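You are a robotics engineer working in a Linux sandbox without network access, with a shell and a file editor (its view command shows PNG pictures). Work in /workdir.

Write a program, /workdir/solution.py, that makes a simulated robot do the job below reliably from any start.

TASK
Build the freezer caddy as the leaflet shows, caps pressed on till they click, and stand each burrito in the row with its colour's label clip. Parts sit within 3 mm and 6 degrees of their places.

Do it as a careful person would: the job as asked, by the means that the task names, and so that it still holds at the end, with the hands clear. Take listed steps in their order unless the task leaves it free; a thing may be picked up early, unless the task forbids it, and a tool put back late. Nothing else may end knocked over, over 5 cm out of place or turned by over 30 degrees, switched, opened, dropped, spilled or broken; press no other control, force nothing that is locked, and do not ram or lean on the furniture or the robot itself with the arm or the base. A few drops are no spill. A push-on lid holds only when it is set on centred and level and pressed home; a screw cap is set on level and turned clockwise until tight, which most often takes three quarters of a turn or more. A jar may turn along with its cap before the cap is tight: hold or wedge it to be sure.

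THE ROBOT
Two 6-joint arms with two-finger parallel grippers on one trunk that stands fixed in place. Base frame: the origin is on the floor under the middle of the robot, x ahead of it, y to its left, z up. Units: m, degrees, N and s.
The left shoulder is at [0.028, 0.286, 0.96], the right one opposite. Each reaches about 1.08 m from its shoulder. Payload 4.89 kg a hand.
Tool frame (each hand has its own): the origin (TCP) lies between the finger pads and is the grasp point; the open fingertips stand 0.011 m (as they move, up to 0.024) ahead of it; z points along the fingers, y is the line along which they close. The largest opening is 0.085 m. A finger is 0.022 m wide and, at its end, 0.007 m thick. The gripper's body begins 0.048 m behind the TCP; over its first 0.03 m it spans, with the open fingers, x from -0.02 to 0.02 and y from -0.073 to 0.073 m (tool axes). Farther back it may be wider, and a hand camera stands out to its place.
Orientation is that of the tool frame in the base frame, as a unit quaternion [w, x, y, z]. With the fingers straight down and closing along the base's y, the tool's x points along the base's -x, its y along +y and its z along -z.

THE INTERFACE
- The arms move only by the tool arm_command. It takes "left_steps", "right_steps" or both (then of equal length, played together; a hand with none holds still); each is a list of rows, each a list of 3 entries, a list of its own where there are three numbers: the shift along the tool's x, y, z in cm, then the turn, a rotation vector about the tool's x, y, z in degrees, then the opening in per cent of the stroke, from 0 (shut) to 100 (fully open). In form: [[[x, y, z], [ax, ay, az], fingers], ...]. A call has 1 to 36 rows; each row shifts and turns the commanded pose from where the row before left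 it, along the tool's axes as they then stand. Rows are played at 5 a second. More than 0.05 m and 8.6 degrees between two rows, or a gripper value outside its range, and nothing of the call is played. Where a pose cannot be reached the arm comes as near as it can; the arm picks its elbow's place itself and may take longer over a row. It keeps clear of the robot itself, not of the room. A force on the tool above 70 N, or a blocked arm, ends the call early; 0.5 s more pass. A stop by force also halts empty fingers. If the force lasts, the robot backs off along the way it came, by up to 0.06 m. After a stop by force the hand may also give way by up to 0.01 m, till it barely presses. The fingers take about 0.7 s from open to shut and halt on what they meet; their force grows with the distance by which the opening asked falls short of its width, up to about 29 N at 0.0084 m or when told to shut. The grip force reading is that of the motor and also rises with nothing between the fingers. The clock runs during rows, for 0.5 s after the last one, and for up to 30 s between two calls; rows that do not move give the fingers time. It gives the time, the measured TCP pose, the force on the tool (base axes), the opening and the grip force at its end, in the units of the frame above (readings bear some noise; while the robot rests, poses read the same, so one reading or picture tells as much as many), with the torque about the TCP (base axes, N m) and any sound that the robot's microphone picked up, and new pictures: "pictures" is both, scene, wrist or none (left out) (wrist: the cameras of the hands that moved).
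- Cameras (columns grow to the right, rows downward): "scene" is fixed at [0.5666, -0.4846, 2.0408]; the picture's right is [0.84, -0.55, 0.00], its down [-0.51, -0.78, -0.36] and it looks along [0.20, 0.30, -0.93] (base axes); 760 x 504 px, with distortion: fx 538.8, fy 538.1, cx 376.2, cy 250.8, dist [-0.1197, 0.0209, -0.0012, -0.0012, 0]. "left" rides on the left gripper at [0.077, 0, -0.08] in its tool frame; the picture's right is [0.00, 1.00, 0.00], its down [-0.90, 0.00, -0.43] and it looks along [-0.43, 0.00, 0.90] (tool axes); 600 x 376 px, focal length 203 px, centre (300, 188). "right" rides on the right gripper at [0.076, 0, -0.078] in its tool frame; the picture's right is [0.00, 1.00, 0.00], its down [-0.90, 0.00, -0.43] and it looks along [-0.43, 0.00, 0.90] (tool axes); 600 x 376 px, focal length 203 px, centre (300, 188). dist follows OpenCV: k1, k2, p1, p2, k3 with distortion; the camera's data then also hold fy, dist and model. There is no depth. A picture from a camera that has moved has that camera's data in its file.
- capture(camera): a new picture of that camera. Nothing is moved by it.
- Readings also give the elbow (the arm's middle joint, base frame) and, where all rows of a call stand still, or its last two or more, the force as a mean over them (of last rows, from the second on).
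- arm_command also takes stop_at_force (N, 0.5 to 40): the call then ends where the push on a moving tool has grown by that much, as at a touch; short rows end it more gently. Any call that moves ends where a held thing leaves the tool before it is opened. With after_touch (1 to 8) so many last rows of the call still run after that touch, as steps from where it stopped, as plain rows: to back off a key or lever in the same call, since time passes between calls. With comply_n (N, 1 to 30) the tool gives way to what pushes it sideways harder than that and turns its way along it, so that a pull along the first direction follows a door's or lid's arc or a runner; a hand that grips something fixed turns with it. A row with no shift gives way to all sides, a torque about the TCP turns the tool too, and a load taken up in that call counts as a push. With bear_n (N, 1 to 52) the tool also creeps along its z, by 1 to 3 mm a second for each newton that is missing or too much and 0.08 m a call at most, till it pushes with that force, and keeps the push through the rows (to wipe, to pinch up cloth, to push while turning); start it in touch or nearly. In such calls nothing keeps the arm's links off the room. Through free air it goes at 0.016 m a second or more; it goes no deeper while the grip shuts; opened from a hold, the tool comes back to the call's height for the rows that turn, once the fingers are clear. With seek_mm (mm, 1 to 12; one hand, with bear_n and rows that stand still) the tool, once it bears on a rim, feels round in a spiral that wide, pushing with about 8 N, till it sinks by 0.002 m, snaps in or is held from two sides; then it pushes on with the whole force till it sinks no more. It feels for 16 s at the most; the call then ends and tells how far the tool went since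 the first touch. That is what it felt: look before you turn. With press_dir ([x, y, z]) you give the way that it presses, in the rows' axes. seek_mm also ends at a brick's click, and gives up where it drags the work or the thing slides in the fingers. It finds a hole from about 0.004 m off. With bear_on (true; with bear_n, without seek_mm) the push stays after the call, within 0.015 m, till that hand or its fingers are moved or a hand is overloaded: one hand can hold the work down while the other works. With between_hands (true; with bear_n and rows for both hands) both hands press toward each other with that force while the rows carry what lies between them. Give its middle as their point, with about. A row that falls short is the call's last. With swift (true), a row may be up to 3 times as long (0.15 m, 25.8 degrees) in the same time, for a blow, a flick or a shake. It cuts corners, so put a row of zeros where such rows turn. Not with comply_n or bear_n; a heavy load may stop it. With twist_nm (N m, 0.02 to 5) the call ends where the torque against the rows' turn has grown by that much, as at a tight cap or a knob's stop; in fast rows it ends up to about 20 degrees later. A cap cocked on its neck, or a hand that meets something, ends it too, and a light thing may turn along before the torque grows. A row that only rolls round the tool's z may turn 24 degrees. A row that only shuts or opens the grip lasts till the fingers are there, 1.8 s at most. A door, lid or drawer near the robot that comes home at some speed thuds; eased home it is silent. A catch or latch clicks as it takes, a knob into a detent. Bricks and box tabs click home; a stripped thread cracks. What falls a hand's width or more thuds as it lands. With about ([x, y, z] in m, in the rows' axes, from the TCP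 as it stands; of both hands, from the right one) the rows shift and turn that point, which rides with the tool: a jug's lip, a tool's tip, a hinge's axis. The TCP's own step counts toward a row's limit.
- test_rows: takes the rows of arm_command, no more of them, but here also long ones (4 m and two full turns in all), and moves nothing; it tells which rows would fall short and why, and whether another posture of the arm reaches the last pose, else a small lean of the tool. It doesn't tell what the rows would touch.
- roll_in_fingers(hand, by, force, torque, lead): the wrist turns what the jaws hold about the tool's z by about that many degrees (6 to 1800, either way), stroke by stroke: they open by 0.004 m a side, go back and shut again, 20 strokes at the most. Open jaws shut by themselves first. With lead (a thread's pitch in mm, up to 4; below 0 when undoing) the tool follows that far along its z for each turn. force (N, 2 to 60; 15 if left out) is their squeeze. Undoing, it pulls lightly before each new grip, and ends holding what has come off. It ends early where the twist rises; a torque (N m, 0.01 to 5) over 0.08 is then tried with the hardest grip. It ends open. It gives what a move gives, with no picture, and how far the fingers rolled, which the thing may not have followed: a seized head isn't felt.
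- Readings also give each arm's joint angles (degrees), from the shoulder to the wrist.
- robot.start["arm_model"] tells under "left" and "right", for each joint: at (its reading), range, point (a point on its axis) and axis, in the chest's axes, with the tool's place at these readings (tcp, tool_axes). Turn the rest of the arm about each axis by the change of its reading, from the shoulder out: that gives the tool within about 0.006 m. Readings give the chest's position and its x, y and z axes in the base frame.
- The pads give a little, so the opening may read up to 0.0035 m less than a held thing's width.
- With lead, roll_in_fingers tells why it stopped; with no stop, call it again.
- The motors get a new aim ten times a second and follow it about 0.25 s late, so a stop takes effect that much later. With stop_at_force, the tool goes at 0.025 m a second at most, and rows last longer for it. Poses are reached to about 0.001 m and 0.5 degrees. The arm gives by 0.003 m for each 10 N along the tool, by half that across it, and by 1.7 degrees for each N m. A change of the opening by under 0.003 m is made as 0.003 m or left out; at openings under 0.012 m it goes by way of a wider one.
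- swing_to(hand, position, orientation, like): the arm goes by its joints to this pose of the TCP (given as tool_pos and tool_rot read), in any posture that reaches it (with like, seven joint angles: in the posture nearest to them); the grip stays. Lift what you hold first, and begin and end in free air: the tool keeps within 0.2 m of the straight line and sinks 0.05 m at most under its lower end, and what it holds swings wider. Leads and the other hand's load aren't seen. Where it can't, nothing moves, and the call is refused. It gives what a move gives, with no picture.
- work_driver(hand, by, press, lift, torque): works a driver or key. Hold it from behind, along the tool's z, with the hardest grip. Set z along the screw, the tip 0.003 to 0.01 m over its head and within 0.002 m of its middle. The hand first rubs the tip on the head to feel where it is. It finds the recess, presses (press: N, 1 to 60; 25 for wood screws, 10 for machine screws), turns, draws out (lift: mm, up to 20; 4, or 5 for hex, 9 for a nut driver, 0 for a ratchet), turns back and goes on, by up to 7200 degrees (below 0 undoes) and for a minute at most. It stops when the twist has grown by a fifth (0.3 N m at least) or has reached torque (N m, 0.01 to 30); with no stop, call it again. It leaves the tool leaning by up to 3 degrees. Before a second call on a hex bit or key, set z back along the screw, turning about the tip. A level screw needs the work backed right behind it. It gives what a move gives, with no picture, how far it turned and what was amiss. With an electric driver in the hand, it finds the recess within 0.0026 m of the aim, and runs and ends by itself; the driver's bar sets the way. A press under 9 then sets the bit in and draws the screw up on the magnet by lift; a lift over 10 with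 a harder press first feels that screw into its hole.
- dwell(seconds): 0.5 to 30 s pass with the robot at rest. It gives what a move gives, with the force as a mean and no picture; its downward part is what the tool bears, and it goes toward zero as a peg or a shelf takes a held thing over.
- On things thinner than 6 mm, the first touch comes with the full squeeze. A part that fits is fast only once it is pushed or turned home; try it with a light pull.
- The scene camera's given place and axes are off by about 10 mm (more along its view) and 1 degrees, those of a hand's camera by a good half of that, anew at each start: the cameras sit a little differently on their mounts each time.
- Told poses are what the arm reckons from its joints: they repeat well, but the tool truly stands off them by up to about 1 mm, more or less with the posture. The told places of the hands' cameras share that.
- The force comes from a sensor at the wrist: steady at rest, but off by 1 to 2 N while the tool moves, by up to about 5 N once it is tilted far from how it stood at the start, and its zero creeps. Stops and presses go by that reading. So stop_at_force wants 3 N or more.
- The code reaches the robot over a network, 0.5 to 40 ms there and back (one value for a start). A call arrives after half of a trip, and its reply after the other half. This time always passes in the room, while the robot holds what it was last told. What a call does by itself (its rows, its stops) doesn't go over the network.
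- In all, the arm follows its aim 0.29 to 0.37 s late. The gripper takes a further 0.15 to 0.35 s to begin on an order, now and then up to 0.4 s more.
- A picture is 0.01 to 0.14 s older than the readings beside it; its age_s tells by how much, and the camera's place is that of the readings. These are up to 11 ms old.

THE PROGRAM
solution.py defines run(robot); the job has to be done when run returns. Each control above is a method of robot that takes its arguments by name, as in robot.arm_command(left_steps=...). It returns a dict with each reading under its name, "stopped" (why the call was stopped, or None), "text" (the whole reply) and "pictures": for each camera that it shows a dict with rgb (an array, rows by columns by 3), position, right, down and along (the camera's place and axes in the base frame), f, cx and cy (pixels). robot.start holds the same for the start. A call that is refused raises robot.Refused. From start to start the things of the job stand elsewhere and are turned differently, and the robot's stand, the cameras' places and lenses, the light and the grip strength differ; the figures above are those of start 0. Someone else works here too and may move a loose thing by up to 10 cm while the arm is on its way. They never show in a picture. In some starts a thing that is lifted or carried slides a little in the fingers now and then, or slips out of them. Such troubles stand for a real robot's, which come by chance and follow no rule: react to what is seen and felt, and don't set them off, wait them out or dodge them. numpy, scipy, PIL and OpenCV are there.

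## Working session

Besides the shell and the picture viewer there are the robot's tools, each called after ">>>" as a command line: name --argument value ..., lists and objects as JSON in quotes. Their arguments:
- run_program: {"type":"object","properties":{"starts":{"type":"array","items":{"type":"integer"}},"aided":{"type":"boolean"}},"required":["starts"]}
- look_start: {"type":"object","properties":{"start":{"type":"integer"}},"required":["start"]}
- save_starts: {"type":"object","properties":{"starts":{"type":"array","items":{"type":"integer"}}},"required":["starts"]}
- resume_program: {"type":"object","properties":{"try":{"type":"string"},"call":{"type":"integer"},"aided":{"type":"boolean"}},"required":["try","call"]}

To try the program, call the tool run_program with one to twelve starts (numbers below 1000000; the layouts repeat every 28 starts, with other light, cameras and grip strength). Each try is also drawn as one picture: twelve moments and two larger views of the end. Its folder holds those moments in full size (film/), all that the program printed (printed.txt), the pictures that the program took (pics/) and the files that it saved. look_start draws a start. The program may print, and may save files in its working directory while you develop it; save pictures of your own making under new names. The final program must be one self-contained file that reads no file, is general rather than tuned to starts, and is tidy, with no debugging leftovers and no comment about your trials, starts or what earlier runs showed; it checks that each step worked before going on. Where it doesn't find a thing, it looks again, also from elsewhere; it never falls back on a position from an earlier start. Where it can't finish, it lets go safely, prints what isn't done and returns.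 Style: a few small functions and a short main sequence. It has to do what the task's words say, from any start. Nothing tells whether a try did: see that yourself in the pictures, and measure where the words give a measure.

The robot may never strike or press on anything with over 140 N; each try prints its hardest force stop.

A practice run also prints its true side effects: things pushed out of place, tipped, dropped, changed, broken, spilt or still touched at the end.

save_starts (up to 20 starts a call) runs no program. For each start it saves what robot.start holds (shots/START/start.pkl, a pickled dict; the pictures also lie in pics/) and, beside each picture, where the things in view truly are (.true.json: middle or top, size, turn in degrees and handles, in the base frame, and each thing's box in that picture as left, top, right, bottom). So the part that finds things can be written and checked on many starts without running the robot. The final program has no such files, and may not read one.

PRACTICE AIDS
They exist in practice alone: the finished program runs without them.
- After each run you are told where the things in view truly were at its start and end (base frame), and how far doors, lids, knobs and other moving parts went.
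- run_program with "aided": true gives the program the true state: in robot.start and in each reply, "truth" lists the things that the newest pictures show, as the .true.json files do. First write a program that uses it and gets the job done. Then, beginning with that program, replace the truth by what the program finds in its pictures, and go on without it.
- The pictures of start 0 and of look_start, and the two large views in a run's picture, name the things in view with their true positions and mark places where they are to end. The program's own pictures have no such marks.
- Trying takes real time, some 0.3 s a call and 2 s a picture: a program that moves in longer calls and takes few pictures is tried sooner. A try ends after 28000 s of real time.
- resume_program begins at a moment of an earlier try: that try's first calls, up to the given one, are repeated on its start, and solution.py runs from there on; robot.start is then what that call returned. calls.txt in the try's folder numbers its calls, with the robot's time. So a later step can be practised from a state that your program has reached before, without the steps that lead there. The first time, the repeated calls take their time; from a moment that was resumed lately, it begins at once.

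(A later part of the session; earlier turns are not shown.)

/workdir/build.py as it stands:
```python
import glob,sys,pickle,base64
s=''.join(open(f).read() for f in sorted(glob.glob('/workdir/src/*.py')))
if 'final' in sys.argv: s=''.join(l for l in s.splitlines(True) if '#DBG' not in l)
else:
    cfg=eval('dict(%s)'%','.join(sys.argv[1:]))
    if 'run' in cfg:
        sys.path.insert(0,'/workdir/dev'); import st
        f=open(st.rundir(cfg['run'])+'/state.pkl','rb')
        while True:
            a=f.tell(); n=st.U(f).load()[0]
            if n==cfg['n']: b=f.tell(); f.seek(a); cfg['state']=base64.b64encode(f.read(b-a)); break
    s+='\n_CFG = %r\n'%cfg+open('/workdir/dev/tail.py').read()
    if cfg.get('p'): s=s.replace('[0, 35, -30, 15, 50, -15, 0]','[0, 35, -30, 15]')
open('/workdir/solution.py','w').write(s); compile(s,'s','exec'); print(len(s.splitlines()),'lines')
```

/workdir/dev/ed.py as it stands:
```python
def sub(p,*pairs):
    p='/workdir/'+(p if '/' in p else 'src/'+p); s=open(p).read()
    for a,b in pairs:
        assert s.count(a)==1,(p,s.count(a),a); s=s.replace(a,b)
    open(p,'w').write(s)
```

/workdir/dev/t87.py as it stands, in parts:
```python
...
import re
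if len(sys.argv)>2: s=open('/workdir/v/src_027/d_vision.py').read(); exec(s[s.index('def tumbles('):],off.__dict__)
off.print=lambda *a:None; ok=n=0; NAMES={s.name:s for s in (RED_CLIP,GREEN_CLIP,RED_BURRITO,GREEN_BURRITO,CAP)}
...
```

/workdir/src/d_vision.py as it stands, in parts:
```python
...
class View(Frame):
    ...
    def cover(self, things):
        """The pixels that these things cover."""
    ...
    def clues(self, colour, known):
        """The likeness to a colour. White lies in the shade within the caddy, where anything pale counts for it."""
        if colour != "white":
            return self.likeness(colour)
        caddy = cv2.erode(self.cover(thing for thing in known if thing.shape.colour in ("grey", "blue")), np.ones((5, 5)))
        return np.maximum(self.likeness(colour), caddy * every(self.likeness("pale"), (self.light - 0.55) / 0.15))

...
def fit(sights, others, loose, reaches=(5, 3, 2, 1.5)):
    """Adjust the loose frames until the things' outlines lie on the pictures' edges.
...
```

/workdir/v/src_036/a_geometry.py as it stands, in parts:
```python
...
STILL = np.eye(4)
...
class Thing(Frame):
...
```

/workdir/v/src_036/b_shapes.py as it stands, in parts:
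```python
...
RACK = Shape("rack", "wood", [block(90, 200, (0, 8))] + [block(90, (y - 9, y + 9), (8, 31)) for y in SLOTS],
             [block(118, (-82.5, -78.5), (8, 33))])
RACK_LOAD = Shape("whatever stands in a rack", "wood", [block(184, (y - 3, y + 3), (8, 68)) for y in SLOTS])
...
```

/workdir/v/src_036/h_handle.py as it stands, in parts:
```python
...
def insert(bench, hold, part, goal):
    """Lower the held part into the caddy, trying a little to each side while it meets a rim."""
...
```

```bash
cd /workdir && sed -n 1000,1320p solution.py
```

```text
        self.robot, self.arms = robot, [Arm(robot, "left"), Arm(robot, "right")]
        self.things = [Thing(TOP, shift(z=COUNTER))]
        self.site = shift(800, 0, COUNTER) @ turn(z=-90)  # the middle of the work, with y toward the wall
        self.base = None

    def other(self, arm):
        return self.arms[arm is self.arms[0]]

    def held_by(self, holder):
        return [thing for thing in self.things if thing.holder is holder]

    def loose(self, shape):
        return [thing for thing in self.held_by(None) if thing.shape is shape]

    def loose_parts(self):
        return [thing for thing in self.held_by(None) if isinstance(thing.shape, Part)]

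    def loads(self):
        return [thing for thing in self.things if thing.holder in self.arms]

    def built(self):
        """The rigid parts that are in the caddy."""
        return [part for part in self.held_by(self.base) if part.shape.rounding < 10]

    def filled(self, goal):
        return any(part.holder and norm((part.local - goal)[:3, 3]) < 20 for part in self.held_by(self.base))

    def missing(self):
        return [(shape, goal) for shape, goal in STEPS if not self.filled(goal)]

    def free_slots(self, places=SLOTS):
        """Where a panel could stand in a rack."""
        slots = [rack.pose @ shift(0, y, 38) for rack in self.loose(RACK) for y in places]
        return [slot for slot in slots if all(norm((thing.pose - slot)[:3, 3]) > 20 for thing in self.things)]

    def without(self, *things):
        return [thing for thing in self.things if thing not in things]

    def margin(self, arm, tool, more=()):
        """The clearance of an arm, and of what it holds, from all else."""
        other, load = self.other(arm), self.held_by(arm)
        movers = arm.body(arm.posture(tool), arm.gap) + [Thing(part.shape, tool @ part.local) for part in load]
        return clearance(movers, [*self.without(*load), *other.body(other.posture(other.pose), other.gap), *more])

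    def travel(self, arm, goal):
        """Go by the first route whose clearance grows well from that at its two ends."""
        if within(arm.pose, goal, 2, 1):
            return
        ends = [(pose[:3, 3], self.margin(arm, pose)) for pose in (arm.pose, goal)]
        for care in (0.6, 0.4, 0.2):
            def free(pose):
                wanted = [min(margin, care * margin) - 1 + care * norm(pose[:3, 3] - end) / 2.4 for end, margin in ends]
                return self.margin(arm, pose) >= min(40 * care, *wanted)
            for poses in self.routes(arm, goal, free):
                if all(map(free, poses)):
                    return arm.move(poses)
        raise Trouble(f"no free way for the {arm.name} arm")

    def routes(self, arm, goal, free):
        """Routes to try. A load is kept low over the counter where that can be done."""
        if self.held_by(arm):
            for track in self.tracks(arm.pose[:2, 3], goal[:2, 3], self.held_by(arm)[0].shape):
                yield from arm.skim(track, goal, free)
        start, end = arm.posture(arm.pose), arm.posture(goal)
        yield arm.arc([start, end])
        for height, middle in (1070, []), (1150, []), (1250, []), (1250, [arm.posture(arm.home)]):
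            yield arm.arc([start, arm.raised(start, height), *middle, arm.raised(end, height), end])

    def tracks(self, start, end, load):
        """Ways over the counter, straight or by the caddy's corners; first those where a fall would do least harm."""
        def cost(track):
            points = np.vstack([np.linspace(a, b, int(norm(b - a) / 5) + 1) for a, b in zip(track, track[1:])])
            x, y, _ = placed(inv(self.base.pose), np.c_[points, points[:, 0] * 0]).T
            over, behind = (abs(x) < 90) & (abs(y) < 62), (abs(x) < 120) & (y > 62)
            return len(points) + 3 * over.sum() * (load.radius < 40) + behind.sum()
        corners = [placed(self.base.pose, np.array([125 * x, 90 * y, 0]))[:2] for x, y in CORNERS]
        detours = [[], *zip(corners), *product(corners, corners)]
        return sorted(([start, *detour, end] for detour in detours), key=cost)[:2] + [[start, end]]

    def stand_by(self, arm):
        """Move an arm out of the way; with a load it stays over the counter."""
        waiting = arm.looking(placed(self.site, np.array([-arm.side * 420, -100, 0])), DOWN, 350)
        self.travel(arm, waiting if self.held_by(arm) else arm.home)

    def look(self, arm):
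        other = self.other(arm)
        return View(arm, self.robot.capture(camera=arm.name)["pictures"][arm.name],
                    other.body(other.posture(other.pose), other.gap))

    def tour(self, arm, stops, centre=(0, 0, 0)):
        """Take pictures. A stop is a place (outward, back and up from centre), a side, a tilt and a distance."""
        self.stand_by(self.other(arm))
        views = []
        for x, y, z, side, tilt, distance in stops:
            pose = arm.looking(placed(self.site, np.add([-arm.side * x, y, z], centre)),
                               self.site @ pointing(90 - arm.side * side, tilt), distance)
            if arm.reaches(pose) and self.margin(arm, pose) > 25:
                self.travel(arm, pose)
                views.append(self.look(arm))
        return views


# ---------------------------------------------------------------- finding things

FIRST_LOOKS = [(100, 0, 0, 0, 25, 430), (200, 0, 0, 30, 15, 450), (0, -80, 0, 15, 10, 450)]
AROUND_BASE = [(0, 0, 30, 0, 10, 270), (0, 0, 30, 80, 15, 280), (0, 0, 30, -60, 20, 280), (0, 0, 30, 45, 55, 280)]
OVER_COUNTER = [(200, -60, 0, 0, 5, 380), (420, 20, 0, 0, 15, 400), (260, 110, 0, 0, 25, 360)]
CLOSE_UP = [(0, 0, 0, 0, 15, 210), (0, 0, 0, 80, 35, 210), (0, 0, 0, -50, 35, 210)]
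MATCH, TRACE = 0.35, 0.2  # the shares of its outline that a thing must show to be located, and to be there at all


def refit(views, thing, others, reaches=(6, 4, 3, 2)):
    """Fit a thing that lies about or is held; returns how well it matches."""
    spin = max(160 / thing.shape.radius, 3.5)
    play = [4, 4, 3, spin, spin, spin] if thing.askew else [5, 5, 0, 0, 0, spin]
    others = others + [Thing(RACK_LOAD, STILL, thing)] * (thing.shape is RACK)
    return fit(product(views, [thing]), others, {thing: [4, 0.5, 4, 1, 4, 0.5] if thing.holder else play}, reaches)[thing]


def calibrate(base, arm, views):
    """Fit the bare base together with the place of the arm's camera."""
    loose = {base: [10, 10, 2, 0, 0, 4], arm.mount: [6, 6, 10, 1, 1, 1]}
    fit(product(views, [base]), [], loose, (14, 14, 12, 8, 5, 3))
    sights = [(view, thing) for view in views for thing in (base, view.robot_parts[-1])]
    return fit(sights, [], loose, (5, 3, 2, 1.5, 1.5))[base]


def find_base(bench):
    """Find the base and the leaflet, and calibrate the cameras on the way. Returns the pictures."""
    views = {arm: [] for arm in bench.arms}
    for stop in FIRST_LOOKS:
        for arm in bench.arms:
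            views[arm] += bench.tour(arm, [stop])
        seen = sum(views.values(), [])
        base = Thing(BASE, next(guesses(seen, BASE, [], bench.site)))
        if refit(seen, base, [], (12, 8, 5)) > 0.1:
            break
    bench.base, bench.site = base, base.pose
    leaflet = Thing(LEAFLET, bench.site @ shift(0, 171) @ turn(x=-30))
    bench.things += [base, leaflet, Thing(LEAFLET_FOOT, turn(x=30), leaflet)]
    for arm in reversed(bench.arms):
        views[arm] += bench.tour(arm, AROUND_BASE)
        match = calibrate(base, arm, views[arm])
        if match < MATCH:
            raise Trouble("the caddy's base was not found")
    return [view for arm in bench.arms for view in views[arm][:-1]]


def right_way_up(views, part):
    """The pose of a part, turned so that its marks are where the pictures show them, and in doubt upright."""
    shape = part.shape

    def marked(view, pose):
        eye = (inv(pose) @ view.camera)[:3, 3]
        pale, *beside = sample(view.channel(shape.colour), view.project(pose, shape.marks)).T
        contrast = np.clip(np.min(beside, axis=0) - pale, -0.1, 0.5).mean() - 0.04
        return contrast * max(eye @ shape.face / norm(eye) - 0.3, 0) * (200 / norm(eye)) ** 2

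    def support(pose):
        return pose[2, 2] / 10 + sum(marked(view, pose @ twin) for view, twin in product(views, HALF_TURN))

    return max(part.pose, part.pose @ turn(y=180), key=support)


def candidates(bench, views, shape):
    """Poses worth trying for a shape: by its colour, and in or on the racks."""
    poses = list(guesses(views, shape, bench.things, bench.site))
    if shape is RACK:
        return [poses[0] @ shift(y=y) for y in range(-24, 41, 8)]
    if shape in PANELS:
        return poses + bench.free_slots()
    return poses + [shift(z=8) @ pose for pose in poses if clearance([Thing(shape, pose)], bench.loose(RACK)) < 6]


def possible(bench, thing):
    """Whether a thing would neither hang in the air nor reach into another."""
    solid = [other for other in bench.things if RACK not in (thing.shape, other.shape)]
    buried = any(other.shape.distance((inv(other.pose) @ thing.pose)[None, :3, 3]) < 0 for other in solid)
    return bool(thing.holder) or not buried and clearance([thing], solid) > -6 and clearance([thing], bench.things) < 12


def search(bench, views, shape, anyhow, doubted):
    """Look for one more thing of this shape. After trouble it may lie anyhow, or have fallen into its place."""
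    poses = candidates(bench, views, shape) + [thing.pose for thing in doubted if thing.shape is shape]
    things = [Thing(shape, pose) for pose in poses]
    matches = {thing: refit(views, thing, bench.things) - thing.askew / 10 for thing in things}
    if anyhow and shape is not RACK:
        for thing in (Thing(shape, pose) for pose in tumbles(views, shape, bench.things, bench.site)):
            matches[thing] = refit(views, thing, bench.things, (12, 8, 6, 4, 3, 2)) - 0.1
        for part in (Thing(shape, goal, bench.base) for kind, goal in bench.missing() if kind is shape):
            matches[part] = fit(product(views, [part]), bench.things, {part: [1, 1, 0.5, 1, 1, 1]})[part]
    best = max(matches, key=lambda thing: matches[thing] * possible(bench, thing))
    if matches[best] > (TRACE if shape is RACK else MATCH) and possible(bench, best):
        if shape is not RACK and len(shape.marks) and (anyhow or best.pose[2, 2] < 0.5) and not best.holder:
            best.local = right_way_up(views, best)
        bench.things.append(best)


def update(bench, views, anyhow=False, doubted=()):
    """Check what is known against the pictures and search them for what is missing; returns what is newly found."""
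    doubted = [*doubted, *(thing for thing in bench.held_by(None)
                           if thing.shape in SEARCH_ORDER and refit(views, thing, bench.things) < MATCH + 0.1)]
    bench.things = bench.without(*doubted)
    known = len(bench.things)
    for shape in dict.fromkeys(SEARCH_ORDER):
        for _ in range(SEARCH_ORDER.count(shape) - sum(thing.shape is shape for thing in bench.things)):
            search(bench, views, shape, anyhow, doubted)
    return bench.things[known:]


def reconsider(bench, views, thing, match, starts, play):
    """Fit a thing afresh from each start. It is moved, and that is told, only if it then matches clearly better."""
    sights = list(product(views, [thing] + bench.built() * (thing is bench.base)))
    results = [(match + 0.08, thing.local)]
    for thing.local in starts:
        results.append((fit(sights, bench.things, {thing: play}, (12, 8, 5, 3, 2, 1.5))[thing], thing.local))
    best, thing.local = max(results, key=lambda result: result[0])
    return best > match + 0.08


def relocate(bench, views):
    """Find the caddy again, in case it has been moved."""
    base = bench.base
    match = fit(product(views, [base, *bench.built()]), bench.things, {base: [1.5, 1.5, 0.7, 0, 0, 0.7]})[base]
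    guess = next(guesses(views, BASE, bench.without(base, *bench.held_by(base)), bench.site))
    reconsider(bench, views, base, match, [base.local, guess], [6, 6, 0, 0, 0, 3])


def look_round(bench, stops, side=0, centre=(0, 0, 0)):
    """Pictures from both hands, taken from a little to the side if asked."""
    stops = [(x, y, z, heading + side, tilt, distance) for x, y, z, heading, tilt, distance in stops]
    return [view for arm in bench.arms for view in bench.tour(arm, stops, centre)]


# ---------------------------------------------------------------- handling

def check_reach(arm, *poses):
    if not all(arm.reaches(pose, slack=5) for pose in poses):
        raise Misplanned(f"the {arm.name} arm would not reach")


def follow_part(bench, hold, part):
    """Look at the part with the hand that is about to grasp it; returns the hold for where it is now."""
    before, local = part.pose, part.local
    match = refit([bench.look(arm) for arm in (hold.arm, part.holder) if arm], part, bench.things, (8, 5, 3, 2))
    if match < MATCH:
        part.local = local
    if match < TRACE:
        raise Trouble(f"the {part.shape.name} is not where it was")
    return carried(hold, part.pose @ inv(before))


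def approach(bench, hold, part):
    """Bring the open fingers round a part, anew if it is not where it seemed to be; returns the hold."""
    seen = follow_part(bench, hold, part)
    for _ in range(3):
        hold = seen
        check_reach(hold.arm, hold.away, hold.tool, hold.above)
        hold.arm.move([hold.away, hold.tool], step=4, stop_at_force=6)
        seen = follow_part(bench, hold, part)
        if within(hold.tool, seen.tool, 5 + part.shape.rounding / 4, 10):
            return hold
    raise Trouble(f"the {part.shape.name} keeps moving")


def close_in(bench, hold, part):
    """Go to a part and shut the fingers on it; returns the hold as it was made."""
    arm, grasp = hold.arm, hold.grasp
    arm.grip(min(arm.opening, grasp.opening))
    bench.travel(arm, hold.away)
    arm.grip(grasp.opening)
    try:
        hold = approach(bench, hold, part)
        arm.settle(hold.tool)
        arm.grip(0)
        if not -3.5 < arm.gap - grasp.width < 7:
            raise Trouble(f"the {part.shape.name} was not grasped")
    except Trouble:
        arm.grip(grasp.opening)
        arm.follow([arm.pose @ shift(z=offset(arm.pose, hold.away)[2])], step=15)
        raise
    part.local, part.holder, arm.grasp, arm.sag = inv(grasp.pose), arm, grasp, part.shape.sag
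    return hold


def take(bench, hold, part):
    """Grasp a part and lift it clear, unless it is in hand already."""
    if not part.holder:
        bench.stand_by(bench.other(hold.arm))
        hold.arm.move([close_in(bench, hold, part).above], step=10)


def post_lookout(bench, hold):
    """Bring the free hand's camera to where it sees the held part over its place, from another side if it can."""
    arm, lookout = hold.arm, bench.other(hold.arm)
    sweep = [link for tool in (hold.tool, hold.away) for link in arm.body(arm.posture(tool), hold.grasp.opening)]
    target = (2 * hold.pose + bench.base.pose)[:3, 3] / 3 + [0, 0, 20]
    heading = np.degrees(np.arctan2(*-(inv(bench.site) @ hold.tool)[1::-1, 0]))
    stops = product((260, 320, 400), (55, 45), (45, 30, 60, 15, 80))
    for distance, tilt, side in sorted(stops, key=lambda stop: abs(90 - lookout.side * stop[2] - heading) < 25):
        pose = lookout.looking(target, bench.site @ pointing(90 - lookout.side * side, tilt), distance)
        if lookout.reaches(pose) and bench.margin(lookout, pose, sweep) > 25:
            return bench.travel(lookout, pose)


def inspect(bench, arm, part, tight, starts, loose):
    """Refit the caddy and a part to both hands' pictures; returns how well the part matches.

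    Small errors are allowed for first, then a caddy that was pushed, then a part that is far off."""
    views, base = (bench.look(arm), bench.look(bench.other(arm))), bench.base
    sights = list(product(views, {base, part, *bench.built()}))
    frames = {base: [1.5, 1.5, 0.7, 0, 0, 0.7], part: tight, views[1]: [1.2, 1.2, 1.2, 0.2, 0.2, 0.2]}
    match = fit(sights, bench.things, frames)
    pushed = reconsider(bench, views, base, match[base], [base.local], [6, 6, 0, 0, 0, 3])
    if reconsider(bench, views, part, match[part], starts, loose) or pushed:
        match = fit(sights, bench.things, frames)
    if match[base] < MATCH * 0.7:
        raise Trouble("the caddy is not where it was")
    return match[part]
```

```bash
cd /workdir && sed -n 1320,1625p solution.py
```

```text
def find_in_hand(bench, arm, part):
    """See how the held part sits in the fingers, where it may have slid or swung; returns how well it matches."""
    swing, twist = 6 if part.shape.radius > 40 else 0.4, 4 if part.shape.rounding > 10 else 0.3
    starts = [inv(arm.pose) @ shift(z=-slide) @ arm.pose @ turn(y=swing * angle) @ part.local
              for slide, angle in product((0, 8, 16, 24), (0, 1.7, -1.7))]
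    return inspect(bench, arm, part, [2, 0.3, 1, 0.2, 0.4, 0.2], starts, [5, twist / 2, 5, twist, swing, twist])


def rock(arm, part):
    """Press a panel down lightly while swaying it a little each way, for it to find its grooves."""
    ways = (0, 1.3, 0), (1.3, 0, 0), (0, 0, 0.9), (0, 0.9, 0.9), (0, 0.9, -0.9)
    sways = [shift(side * x, side * y) @ turn(z=side * angle) for (x, y, angle), side in product(ways, (1, -1))]
    arm.follow([part.pose @ sway @ inv(part.local) for sway in [*sways, STILL] for _ in range(3)],
               bear_n=5, press_dir=list(-arm.pose[2, :3]))


def lower(arm, part, tool, goal):
    """Push the held part straight down; tells whether it went home."""
    if part.shape is CAP:
        arm.follow([shift(z=-18) @ tool, tool], step=3, stop_at_force=20)
        return "snap" in arm.heard
    arm.follow([shift(z=-4) @ tool, tool], step=2, stop_at_force=4.5)
    return not arm.stopped or (part.pose - goal)[2, 3] < (8 if part.shape.radius > 40 else 4.5)


def let_go(hold, part, local, holder=None):
    """Open the fingers and draw them back."""
    arm = hold.arm
    arm.grip(hold.grasp.opening)
    part.local, part.holder = local, holder
    arm.move([arm.pose @ inv(hold.tool) @ hold.away], step=10)


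def check_seat(bench, arm, part):
    """See that a part has stayed in its place after the fingers left it."""
    seat, play = part.local, 3 if part.shape.rounding > 10 else 1
    match = inspect(bench, arm, part, [play, play, 0.7, play, play, 1],
                    [shift(z=lift) @ seat for lift in (0, 8, 16)], [play, play, 4, play, play, 1])
    if part.shape is not CAP and (match < TRACE or (part.local - seat)[2, 3] > 3 + 2 * play):
        part.attach(None)
        raise Trouble(f"the {part.shape.name} did not stay in its place")
    part.local = part.local if play > 1 else seat


def insert(bench, hold, part, goal):
    """Lower the held part into the caddy, trying a little to each side while it meets a rim."""
    arm, base = hold.arm, bench.base
    release, hover = inv(base.pose) @ hold.pose, shift(z=(hold.above - hold.tool)[2, 3])
    bench.travel(arm, arm.drawn_in(shift(z=arm.sag) @ hold.above))
    post_lookout(bench, hold)
    for x, y in part.shape.offsets:
        match = find_in_hand(bench, arm, part)
        tool = base.pose @ release @ shift(x, y) @ inv(part.local)
        if match < (MATCH if x or y else 0) or not within(inv(arm.grasp.pose), part.local, 45, 25):
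            raise Trouble(f"the {part.shape.name} sits badly in the fingers")
        check_reach(arm, hover @ tool, tool)
        arm.settle(hover @ tool)
        home = lower(arm, part, tool, base.pose @ goal)
        if not home and part.shape in PANELS:
            rock(arm, part)
            home = lower(arm, part, tool, base.pose @ goal)
        if home:
            break
        arm.move([hover @ tool], step=10)
    else:
        raise Trouble(f"the {part.shape.name} does not go home")
    let_go(hold, part, shift(z=(goal - release)[2, 3]) @ release, base)
    check_seat(bench, arm, part)


def free_spots(bench, part, claimed):
    """Other poses in which a part could rest, the handiest first. A panel stands only in a rack."""
    shape, obstacles = part.shape, bench.without(part)[1:] + claimed

    def cost(place):
        middle = placed(place, np.array([[0, 0, 20]]))
        space = min(thing.shape.distance(placed(inv(thing.pose), middle))[0] for thing in obstacles)
        return place[0, 3] + norm((place - part.pose)[:2, 3]) + 6 * max(shape.radius + 60 - space, 0)

    if shape in PANELS:
        others = [thing for thing in obstacles if thing.shape is not RACK]
        yield from (slot for slot in bench.free_slots(SLOTS[:-1])
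                    if clearance([Thing(shape, shift(z=lift) @ slot) for lift in (0, 50)], others) > 5)
    places = sorted((bench.site @ shift(x, y) for x in range(-520, 521, 40) for y in range(-120, 121, 40)), key=cost)
    for place, rest, yaw in product(places[:24:2], shape.rests[shape in PANELS:], range(0, 360, 30)):
        spot = place @ turn(z=yaw) @ rest
        if (clearance([Thing(shape, spot)], obstacles) > 15
                and not any(within(spot @ twin, part.pose, 30, 20) for twin in shape.twins)):
            yield spot


def check_spot(bench, arm, part):
    """See that a part is where it was left."""
    match = refit([bench.look(arm)], part, bench.things, (14, 10, 6, 4, 2))
    if match < MATCH:
        raise Trouble(f"the {part.shape.name} did not stay where it was put")


def put_down(bench, hold, part):
    """Lower the held part till it rests and let it go. At a rack it is tried to each side until it enters its slot."""
    arm = hold.arm
    bench.travel(arm, arm.drawn_in(shift(z=arm.sag) @ hold.above))
    racks = [rack for rack in bench.loose(RACK) if clearance([Thing(part.shape, hold.pose)], [rack]) < 5]
    for rack in racks:
        before = rack.pose
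        if refit([bench.look(arm)], rack, bench.things) < MATCH:
            rack.local = before
        hold = carried(hold, rack.pose @ inv(before))
    for trial in (carried(hold, shift(*hold.pose[:3, 1] * aside)) for aside in (0, 2, -2, 4, -4)):
        arm.follow([trial.above, shift(z=-15) @ trial.tool], step=2, stop_at_force=4.5)
        if not racks or (arm.pose - trial.tool)[2, 3] < 17:
            let_go(trial, part, trial.pose)
            return check_spot(bench, arm, part)
        arm.move([trial.above], step=10)
    raise Trouble(f"the {part.shape.name} does not go into the rack")


def set_aside(bench, part, goal=None, limit=np.inf, claimed=()):
    """Move a part to a free spot, if asked to one from where it can be taken to a goal at a limited cost.

    Tells whether there is such a spot."""
    shape, obstacles = part.shape, bench.without(part)
    takes = pickups(part, bench.arms, obstacles, shape.skews)

    def onward(spot):
        return direct(shape, pickups(Thing(shape, spot), bench.arms, obstacles), goal, obstacles, shape.drops)

    def plans():
        for spot in free_spots(bench, part, list(claimed)):
            then = [] if goal is None else onward(spot)
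            now = then is not None and total_cost(then) < limit and direct(shape, takes, spot, obstacles)
            if now:
                yield [*now, *then]

    plan = any(feasible(takes, obstacles)) and min(islice(plans(), 6), key=total_cost, default=None)
    if plan:
        take(bench, plan[0], part)
        put_down(bench, plan[1], part)
    return bool(plan)


def hand_over(bench, part, goal):
    """Pass a part to the other hand, into a grasp that suits its goal, or else one that suits passing it back.

    Tells whether there is a way."""
    obstacles = bench.without(part)
    places = [placed(bench.site, np.array(place)) for place in product((-200, 0, 200), (-50,), (120, 170, 220))]
    takes = list(feasible(pickups(part, bench.arms, obstacles, part.shape.skews), obstacles))
    way = partial(relay, part.shape, arms=bench.arms, places=places, obstacles=obstacles)
    flips = (way(takes, bench.site @ shift(0, -80, 200) @ turn(y=angle)) for angle in (180, 90, 60, 0))
    plan = takes and (way(takes, goal) or next((flip for flip in flips if flip and way(flip[2:], goal)), None))
    if plan:
        first, give, receive = plan
        take(bench, first, part)
        bench.stand_by(receive.arm)
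        bench.travel(give.arm, give.tool)
        close_in(bench, receive, part)
        give.arm.grip(give.grasp.opening)
        give.arm.move([give.away], step=10)
        bench.stand_by(give.arm)
    return bool(plan)


def drag(bench, part, plan):
    """Slide a part along with the fingertips pressed on it, if there is a plan for that; tells whether there is."""
    if plan:
        arm, tool, motions, _ = plan
        bench.stand_by(bench.other(arm))
        arm.grip(0)
        bench.travel(arm, shift(z=40) @ tool)
        arm.follow([shift(z=-10) @ tool], step=2, stop_at_force=3.5)
        arm.follow([motion @ arm.pose for motion in motions], step=7, bear_n=4, press_dir=list(-tool[2, :3]))
        arm.move([shift(z=40) @ motions[-1] @ tool], step=10)
        part.local = motions[-1] @ part.pose
        check_spot(bench, arm, part)
    return bool(plan)


def make_room(bench, part):
    """Move a loose part that keeps this one from being grasped or dragged; if none does, drag it.

    Tells whether there is a way."""
    others = [thing for thing in bench.loose_parts() if thing is not part]
    fixed = bench.without(part, *others)
    claims = [claim(hold.arm, [hold.tool, hold.away], hold.grasp.opening, part.shape, [shift(z=20) @ part.pose])
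              for hold in feasible(pickups(part, bench.arms, fixed, part.shape.skews), fixed)]
    plan = not claims and haul(part, bench.site, bench.arms, fixed)
    if plan:
        claims = [claim(plan.arm, [motion @ plan.tool for motion in [STILL, *plan.motions]], 0, part.shape, plan.poses)]
    options = {tuple(thing for thing in others if clearance(space, [thing]) < 5): space for space in claims[::-1]}
    if plan and () in options:
        return drag(bench, part, plan)
    return bool(options) and (any(set_aside(bench, thing, claimed=options[blocking])
                                  for blocking in sorted(options, key=len)[:6] for thing in blocking)
                              or drag(bench, part, haul(part, bench.site, bench.arms, bench.without(part))))


def rearrange(bench, parts, goal):
    """Make it easier to bring one of these parts to goal: by another grasp, by more room round it or by a drag.

    Failing that, the fingers are allowed a tighter fit."""
    ways = (hand_over, set_aside) if parts[0].shape in PANELS else (set_aside, hand_over)
    lying = [part for part in parts if not part.holder]
    if not (any(way(bench, part, goal) for way in ways for part in parts)
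            or any(make_room(bench, part) for part in lying)):
        if not lying or lying[0].brush >= 4:
            raise Trouble(f"the {parts[0].shape.name} is out of reach")
        for part in lying:
            part.brush += 2


def easiest(bench, parts, goal):
    """The one of these like parts that is best taken straight to goal, and the holds for that, if there are any."""
    shape = parts[0].shape
    for skews in ((0,), shape.skews):
        plans = {part: direct(shape, pickups(part, bench.arms, bench.without(part), skews), goal,
                              bench.without(part), shape.drops) for part in parts}
        part = min(filter(plans.get, parts), key=lambda part: total_cost(plans[part]), default=None)
        if part:
            return part, plans[part]
    return None, None


def advance(bench, shape, goal):
    """Put a part of this shape into its place, or else where that can be done next."""
    for part in bench.loads():
        if part.shape is not shape and not set_aside(bench, part):
            raise Trouble(f"there is no room to put down the {part.shape.name}")
    target, loose = bench.base.pose @ goal, bench.loose(shape)
    parts = bench.loads() or [part for part in loose if part.askew] or loose
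    if not parts:
        raise Trouble(f"no {shape.name} is in sight")
    part, holds = easiest(bench, parts, target)
    if not holds:
        rearrange(bench, parts, target)
    elif total_cost(holds) < FAIR or not set_aside(bench, part, target, FAIR):
        take(bench, holds[0], part)
        insert(bench, holds[1], part, goal)


def recover(bench, side):
    """After trouble: feel what the hands still hold, lift them clear and look over everything again.

    A part other than a panel is then put down, to be grasped afresh."""
    for arm in bench.arms:
        for part in bench.held_by(arm):
            arm.sag = part.shape.sag * 2
            if not arm.still_holds():
                bench.things.remove(part)
        if bench.held_by(arm) or bench.margin(arm, arm.pose) < 8:
            arm.follow([shift(z=60) @ arm.pose], step=5, stop_at_force=8)
    views = look_round(bench, AROUND_BASE + OVER_COUNTER, side)
    relocate(bench, views)
    found = update(bench, views, anyhow=True)
    for thing in found:
        views += look_round(bench, CLOSE_UP, side, (inv(bench.site) @ thing.pose)[:3, 3])
    update(bench, views, anyhow=True, doubted=found)
    for part in bench.loads():
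        if part.shape not in PANELS:
            set_aside(bench, part)


def install(bench, shape, goal):
    """Work at one step until its part is in place."""
    trouble, sides = None, [0, 35, -30, 15, 50, -15, 0]
    for _ in range(40):
        try:
            if trouble:
                recover(bench, sides.pop(0))
            if not bench.filled(goal):
                advance(bench, shape, goal)
            if bench.filled(goal):
                return
            trouble = None
        except Trouble as error:
            trouble = None if isinstance(error, Misplanned) else error
            if not sides:
                break
    raise trouble or Trouble(f"the {shape.name} is out of reach")


def withdraw(bench):
    """Put down whatever is still in hand and move the arms clear."""
    for part in bench.loads():
        with suppress(Trouble):
            set_aside(bench, part)
    for arm in bench.arms:
        with suppress(Trouble):
            for part in bench.held_by(arm):
                arm.follow([shift(z=-300) @ arm.pose], step=4, stop_at_force=5)
                arm.grip(arm.grasp.opening)
                part.attach(None)
                arm.follow([arm.pose @ shift(z=-60)], step=10)
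            bench.stand_by(arm)


def run(robot):
    bench = Bench(robot)
    try:
        update(bench, find_base(bench) + look_round(bench, OVER_COUNTER))
        for shape, goal in STEPS:
            install(bench, shape, goal)
    except Trouble as trouble:
        print(f"Stopped, as {trouble}. Not in place: {', '.join(shape.name for shape, _ in bench.missing())}.")
    withdraw(bench)
```

```bash
cd /workdir && cat dev/ed.py && python - <<'EOF'
import sys
sys.path.insert(0,'/workdir/dev')
from ed import sub
sub('d_vision.py',('''        caddy = cv2.erode(self.cover(thing for thing in known if thing.shape.colour in ("grey", "blue")), np.ones((5, 5)))
''','''        walls = [thing for thing in known if thing.shape.colour in ("grey", "blue")]
        caddy = cv2.erode(self.cover(walls), np.ones((5, 5)))
'''))
EOF
grep -n "return fit(product(views, \[thing\]), others" -B6 -A3 src/g_survey.py; cat dev/t13.py | head -60
```

```text
def sub(p,*pairs):
    p='/workdir/'+(p if '/' in p else 'src/'+p); s=open(p).read()
    for a,b in pairs:
        assert s.count(a)==1,(p,s.count(a),a); s=s.replace(a,b)
    open(p,'w').write(s)
11-
12-def refit(views, thing, others, reaches=(6, 4, 3, 2)):
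13-    """Fit a thing that lies about or is held; returns how well it matches."""
14-    spin = max(160 / thing.shape.radius, 3.5)
15-    play = [4, 4, 3, spin, spin, spin] if thing.askew else [5, 5, 0, 0, 0, spin]
16-    others = others + [Thing(RACK_LOAD, STILL, thing)] * (thing.shape is RACK)
17:    return fit(product(views, [thing]), others, {thing: [4, 0.5, 4, 1, 4, 0.5] if thing.holder else play}, reaches)[thing]
18-
19-
20-def calibrate(base, arm, views):
from off import *
def describe(b,t): return ''
def err(t,TT):
    c=[o for o in TT if o.shape.name.split()[-1]==t.shape.name.split()[-1] and (o.shape is t.shape or 'clip' in o.shape.name)]
    if t.shape is RACK: c=[Thing(RACK,o.pose@shift(0,-75*np.sign(o.pose[0,1]),-38)) for o in (max([t for t in TT if t.shape is SIDE_PANEL],key=lambda t:t.pose[0,3]),[t for t in TT if t.shape is LONG_DIVIDER][0])]
    if not c: return ''
    o=min(c,key=lambda o:norm(o.pose[:3,3]-t.pose[:3,3])); d=o.pose[:3,:3].T@(t.pose[:3,3]-o.pose[:3,3]); y=(np.degrees(np.arctan2(t.pose[1,0],t.pose[0,0])-np.arctan2(o.pose[1,0],o.pose[0,0]))+90)%180-90
    lie=' top%+.0f'%np.degrees(np.arctan2(t.pose[1,2],t.pose[0,2])) if 'clip' in t.shape.name and t.pose[2,2]<.5 else ''
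    return ('(%.0f %.0f %.0f|%.0f)'%(*d,y) if norm(d)>2.5 or abs(y)>2.5 else '')+lie
def world(k):
    arms,V=load(k); b=Bench(FakeRobot(k)); b.arms=list(arms.values())
    base=Thing(BASE,next(guesses([V[0],V[8]],BASE,[],b.site))); q=refit([V[0],V[8]],base,[],(12,8,5)); b.base,b.site=base,base.pose
    leaflet=Thing(LEAFLET,b.site@shift(0,171)@turn(x=-30)); b.things+=[base,leaflet,Thing(LEAFLET_FOOT,turn(x=30),leaflet)]
    qs=[calibrate(base,a,[v for v in V if v.arm is a][:5]) for a in b.arms[::-1]]
    vs=[v for i,v in enumerate(V) if i%8!=4]; update(b,vs); return b,vs,[q]+qs
if __name__=='__main__':
  import off; off.describe=describe; off.print=lambda *a,**k:None
  for k in [int(a) for a in sys.argv[1:]] or LOGS:
    t0=time.time(); b,vs,qs=world(k); TT=true_things(k)
    print(k,round(time.time()-t0),np.round(qs,2),len(b.things),' '.join('%s%.0f%s'%(t.shape.name[0]+t.shape.name.split()[-1][0],100*refit(vs,t,b.things,(2,)),err(t,TT)) for t in b.things[4:]),flush=True)
    pickle.dump([(t.shape.name,t.pose) for t in b.things],open('world%d.pkl'%k,'wb'))
```

```bash
cd /workdir && python - <<'EOF'
import sys
sys.path.insert(0,'/workdir/dev')
from ed import sub
sub('g_survey.py',('''    play = [4, 4, 3, spin, spin, spin] if thing.askew else [5, 5, 0, 0, 0, spin]
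    others = others + [Thing(RACK_LOAD, STILL, thing)] * (thing.shape is RACK)
    return fit(product(views, [thing]), others, {thing: [4, 0.5, 4, 1, 4, 0.5] if thing.holder else play}, reaches)[thing]
''','''    lying = [4, 4, 3, spin, spin, spin] if thing.askew else [5, 5, 0, 0, 0, spin]
    play = [4, 0.5, 4, 1, 4, 0.5] if thing.holder else lying
    others = others + [Thing(RACK_LOAD, STILL, thing)] * (thing.shape is RACK)
    return fit(product(views, [thing]), others, {thing: play}, reaches)[thing]
'''))
EOF
python build.py && nproc && free -g && cd v && (export OMP_NUM_THREADS=1; grep -n "LOGS" ../dev/off.py | head -3; for g in "0 1 2 3 4 5 6" "7 8 9 10 11 12 13" "14 15 16 17 18 19 20" "21 22 23 24 25 26 27"; do timeout 500 python ../dev/t13.py $g > t13_$(echo $g | cut -d' ' -f1).txt 2>&1 & done; wait; cat t13_0.txt t13_7.txt t13_14.txt t13_21.txt | cut -c1-260)
```

```text
1758 lines
2
               total        used        free      shared  buff/cache   available
Mem:               3           0           3           0           0           3
Swap:              0           0           0
14:LOGS={int(f.split('start')[1].split('/')[0]):f for f in sorted(glob.glob('/workdir/runs/01[01]*/log.pkl'))}
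16:    L=pickle.load(open(LOGS[k],'rb')); arms={n:Arm(FakeRobot(k),n) for n in ('left','right')}; V=[]
0 22 [0.41 0.83 0.72] 25 rr77 rr77 sp85 sp79 ep73 ep72 ld79 sd86 sd80 rb75 rb72 rb80 gb87 gb82 gb83 rc84 gc83 cc94 cc93 cc93 cc100
Traceback (most recent call last):
  File "/workdir/v/../dev/t13.py", line 19, in <module>
    t0=time.time(); b,vs,qs=world(k); TT=true_things(k)
                            ~~~~~^^^
  File "/workdir/v/../dev/t13.py", line 11, in world
    arms,V=load(k); b=Bench(FakeRobot(k)); b.arms=list(arms.values())
           ~~~~^^^
  File "/workdir/dev/off.py", line 16, in load
    L=pickle.load(open(LOGS[k],'rb')); arms={n:Arm(FakeRobot(k),n) for n in ('left','right')}; V=[]
                       ~~~~^^^
KeyError: 1
Traceback (most recent call last):
  File "/workdir/v/../dev/t13.py", line 19, in <module>
    t0=time.time(); b,vs,qs=world(k); TT=true_things(k)
                            ~~~~~^^^
  File "/workdir/v/../dev/t13.py", line 11, in world
    arms,V=load(k); b=Bench(FakeRobot(k)); b.arms=list(arms.values())
           ~~~~^^^
  File "/workdir/dev/off.py", line 16, in load
    L=pickle.load(open(LOGS[k],'rb')); arms={n:Arm(FakeRobot(k),n) for n in ('left','right')}; V=[]
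                       ~~~~^^^
KeyError: 7
14 22 [0.5  0.8  0.69] 25 rr71 rr71 sp82 sp79 ep77 ep73 ld75 sd80 sd79 rb77 rb76 rb71 gb73 gb77 gb73 rc72 gc70 cc96 cc96 cc99 cc98
15 21 [0.49 0.81 0.75] 25 rr61 rr74 sp84 sp81 ep80 ep77 ld74 sd81 sd77 rb74 rb73 rb82 gb78 gb86 gb77 rc75 top+16 gc66 cc94 cc91 cc98 cc93
Traceback (most recent call last):
  File "/workdir/v/../dev/t13.py", line 19, in <module>
    t0=time.time(); b,vs,qs=world(k); TT=true_things(k)
                            ~~~~~^^^
  File "/workdir/v/../dev/t13.py", line 11, in world
    arms,V=load(k); b=Bench(FakeRobot(k)); b.arms=list(arms.values())
           ~~~~^^^
  File "/workdir/dev/off.py", line 16, in load
    L=pickle.load(open(LOGS[k],'rb')); arms={n:Arm(FakeRobot(k),n) for n in ('left','right')}; V=[]
                       ~~~~^^^
KeyError: 16
Traceback (most recent call last):
  File "/workdir/v/../dev/t13.py", line 19, in <module>
    t0=time.time(); b,vs,qs=world(k); TT=true_things(k)
                            ~~~~~^^^
  File "/workdir/v/../dev/t13.py", line 11, in world
    arms,V=load(k); b=Bench(FakeRobot(k)); b.arms=list(arms.values())
           ~~~~^^^
  File "/workdir/dev/off.py", line 16, in load
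    L=pickle.load(open(LOGS[k],'rb')); arms={n:Arm(FakeRobot(k),n) for n in ('left','right')}; V=[]
                       ~~~~^^^
KeyError: 21
```

```bash
cd /workdir/v && ls -d ../runs/01[01]* && (export OMP_NUM_THREADS=1; K=$(ls ../runs/01[01]*/log.pkl | sed 's/.*start\([0-9]*\).*/\1/' | sort -n | uniq); A=$(echo $K | tr ' ' '\n' | awk 'NR%2==0' | xargs); B=$(echo $K | tr ' ' '\n' | awk 'NR%2==1' | xargs); timeout 500 python ../dev/t13.py $A > t13_a.txt 2>&1 & timeout 500 python ../dev/t13.py $B > t13_b.txt 2>&1; wait; cat t13_a.txt t13_b.txt | cut -c1-260)
```

```text
../runs/010_start19
../runs/011_start0
../runs/011_start11
../runs/011_start14
../runs/011_start15
../runs/011_start18
../runs/011_start22
../runs/011_start23
../runs/011_start26
../runs/011_start3
../runs/011_start9
3 21 [0.35 0.8  0.72] 25 rr73 rr57 sp84 sp83 ep79 ep69 ld74 sd74 sd71 rb75 rb85 rb72 gb76 gb75 gb72 rc79 gc77(-1 1 0|-3) cc97 cc92 cc91 cc79
11 21 [0.33 0.79 0.84] 25 rr79 rr77 sp88 sp85 ep88 ep81 ld78 sd86 sd81 rb85 rb85 rb75 gb87 gb88 gb86 rc92 gc94 cc99 cc98 cc98 cc100
15 22 [0.49 0.81 0.75] 25 rr61 rr74 sp84 sp81 ep80 ep77 ld74 sd81 sd77 rb74 rb73 rb82 gb78 gb86 gb77 rc75 top+16 gc66 cc94 cc91 cc98 cc93
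19 22 [0.56 0.82 0.75] 25 rr73 rr69 sp81 sp79 ep76 ep70 ld74 sd83 sd82 rb73 rb68 rb71 gb80 gb76 gb81(1 -0 1|3) rc89 gc81 cc95 cc94 cc97 cc100
23 23 [0.54 0.82 0.78] 25 rr63 rr69 sp86 sp84 ep75 ep74 ld86 sd87 sd86 rb80 rb87 rb78 gb75 gb75 gb72 rc76 top+1 gc73(-1 0 0|-5) cc86 cc93 cc90 cc83
0 21 [0.41 0.83 0.72] 25 rr77 rr77 sp85 sp79 ep73 ep72 ld79 sd86 sd80 rb75 rb72 rb80 gb87 gb82 gb83 rc84 gc83 cc94 cc93 cc93 cc100
9 22 [0.38 0.82 0.79] 25 rr73 rr76 sp86 sp85 ep82 ep80 ld78 sd85 sd82 rb81 rb76 rb78 gb84 gb80 gb78 rc81 gc87 cc97 cc96 cc99 cc99
14 23 [0.5  0.8  0.69] 25 rr71 rr71 sp82 sp79 ep77 ep73 ld75 sd80 sd79 rb77 rb76 rb71 gb73 gb77 gb73 rc72 gc70 cc96 cc96 cc99 cc98
18 23 [0.36 0.83 0.67] 25 rr82 rr75 sp87 sp82 ep72 ep71 ld78 sd84 sd79 rb84 rb72 rb80 gb82 gb81 gb85 rc90 gc85 top-62 cc95 cc97 cc96 cc95
22 24 [0.52 0.8  0.72] 25 rr71 rr74 sp88 sp85 ep81 ep79 ld83 sd87 sd83 rb80 rb86 rb83 gb82 gb83 gb87 rc83 top-151 gc84 cc100 cc100 cc100 cc99
26 22 [0.58 0.8  0.72] 25 rr69 rr73 sp74 sp75 ep65 ep63 ld77 sd85 sd86 rb76 rb71 rb78 gb90 gb91 gb88 rc87 gc83 cc95 cc96 cc92 cc100
```

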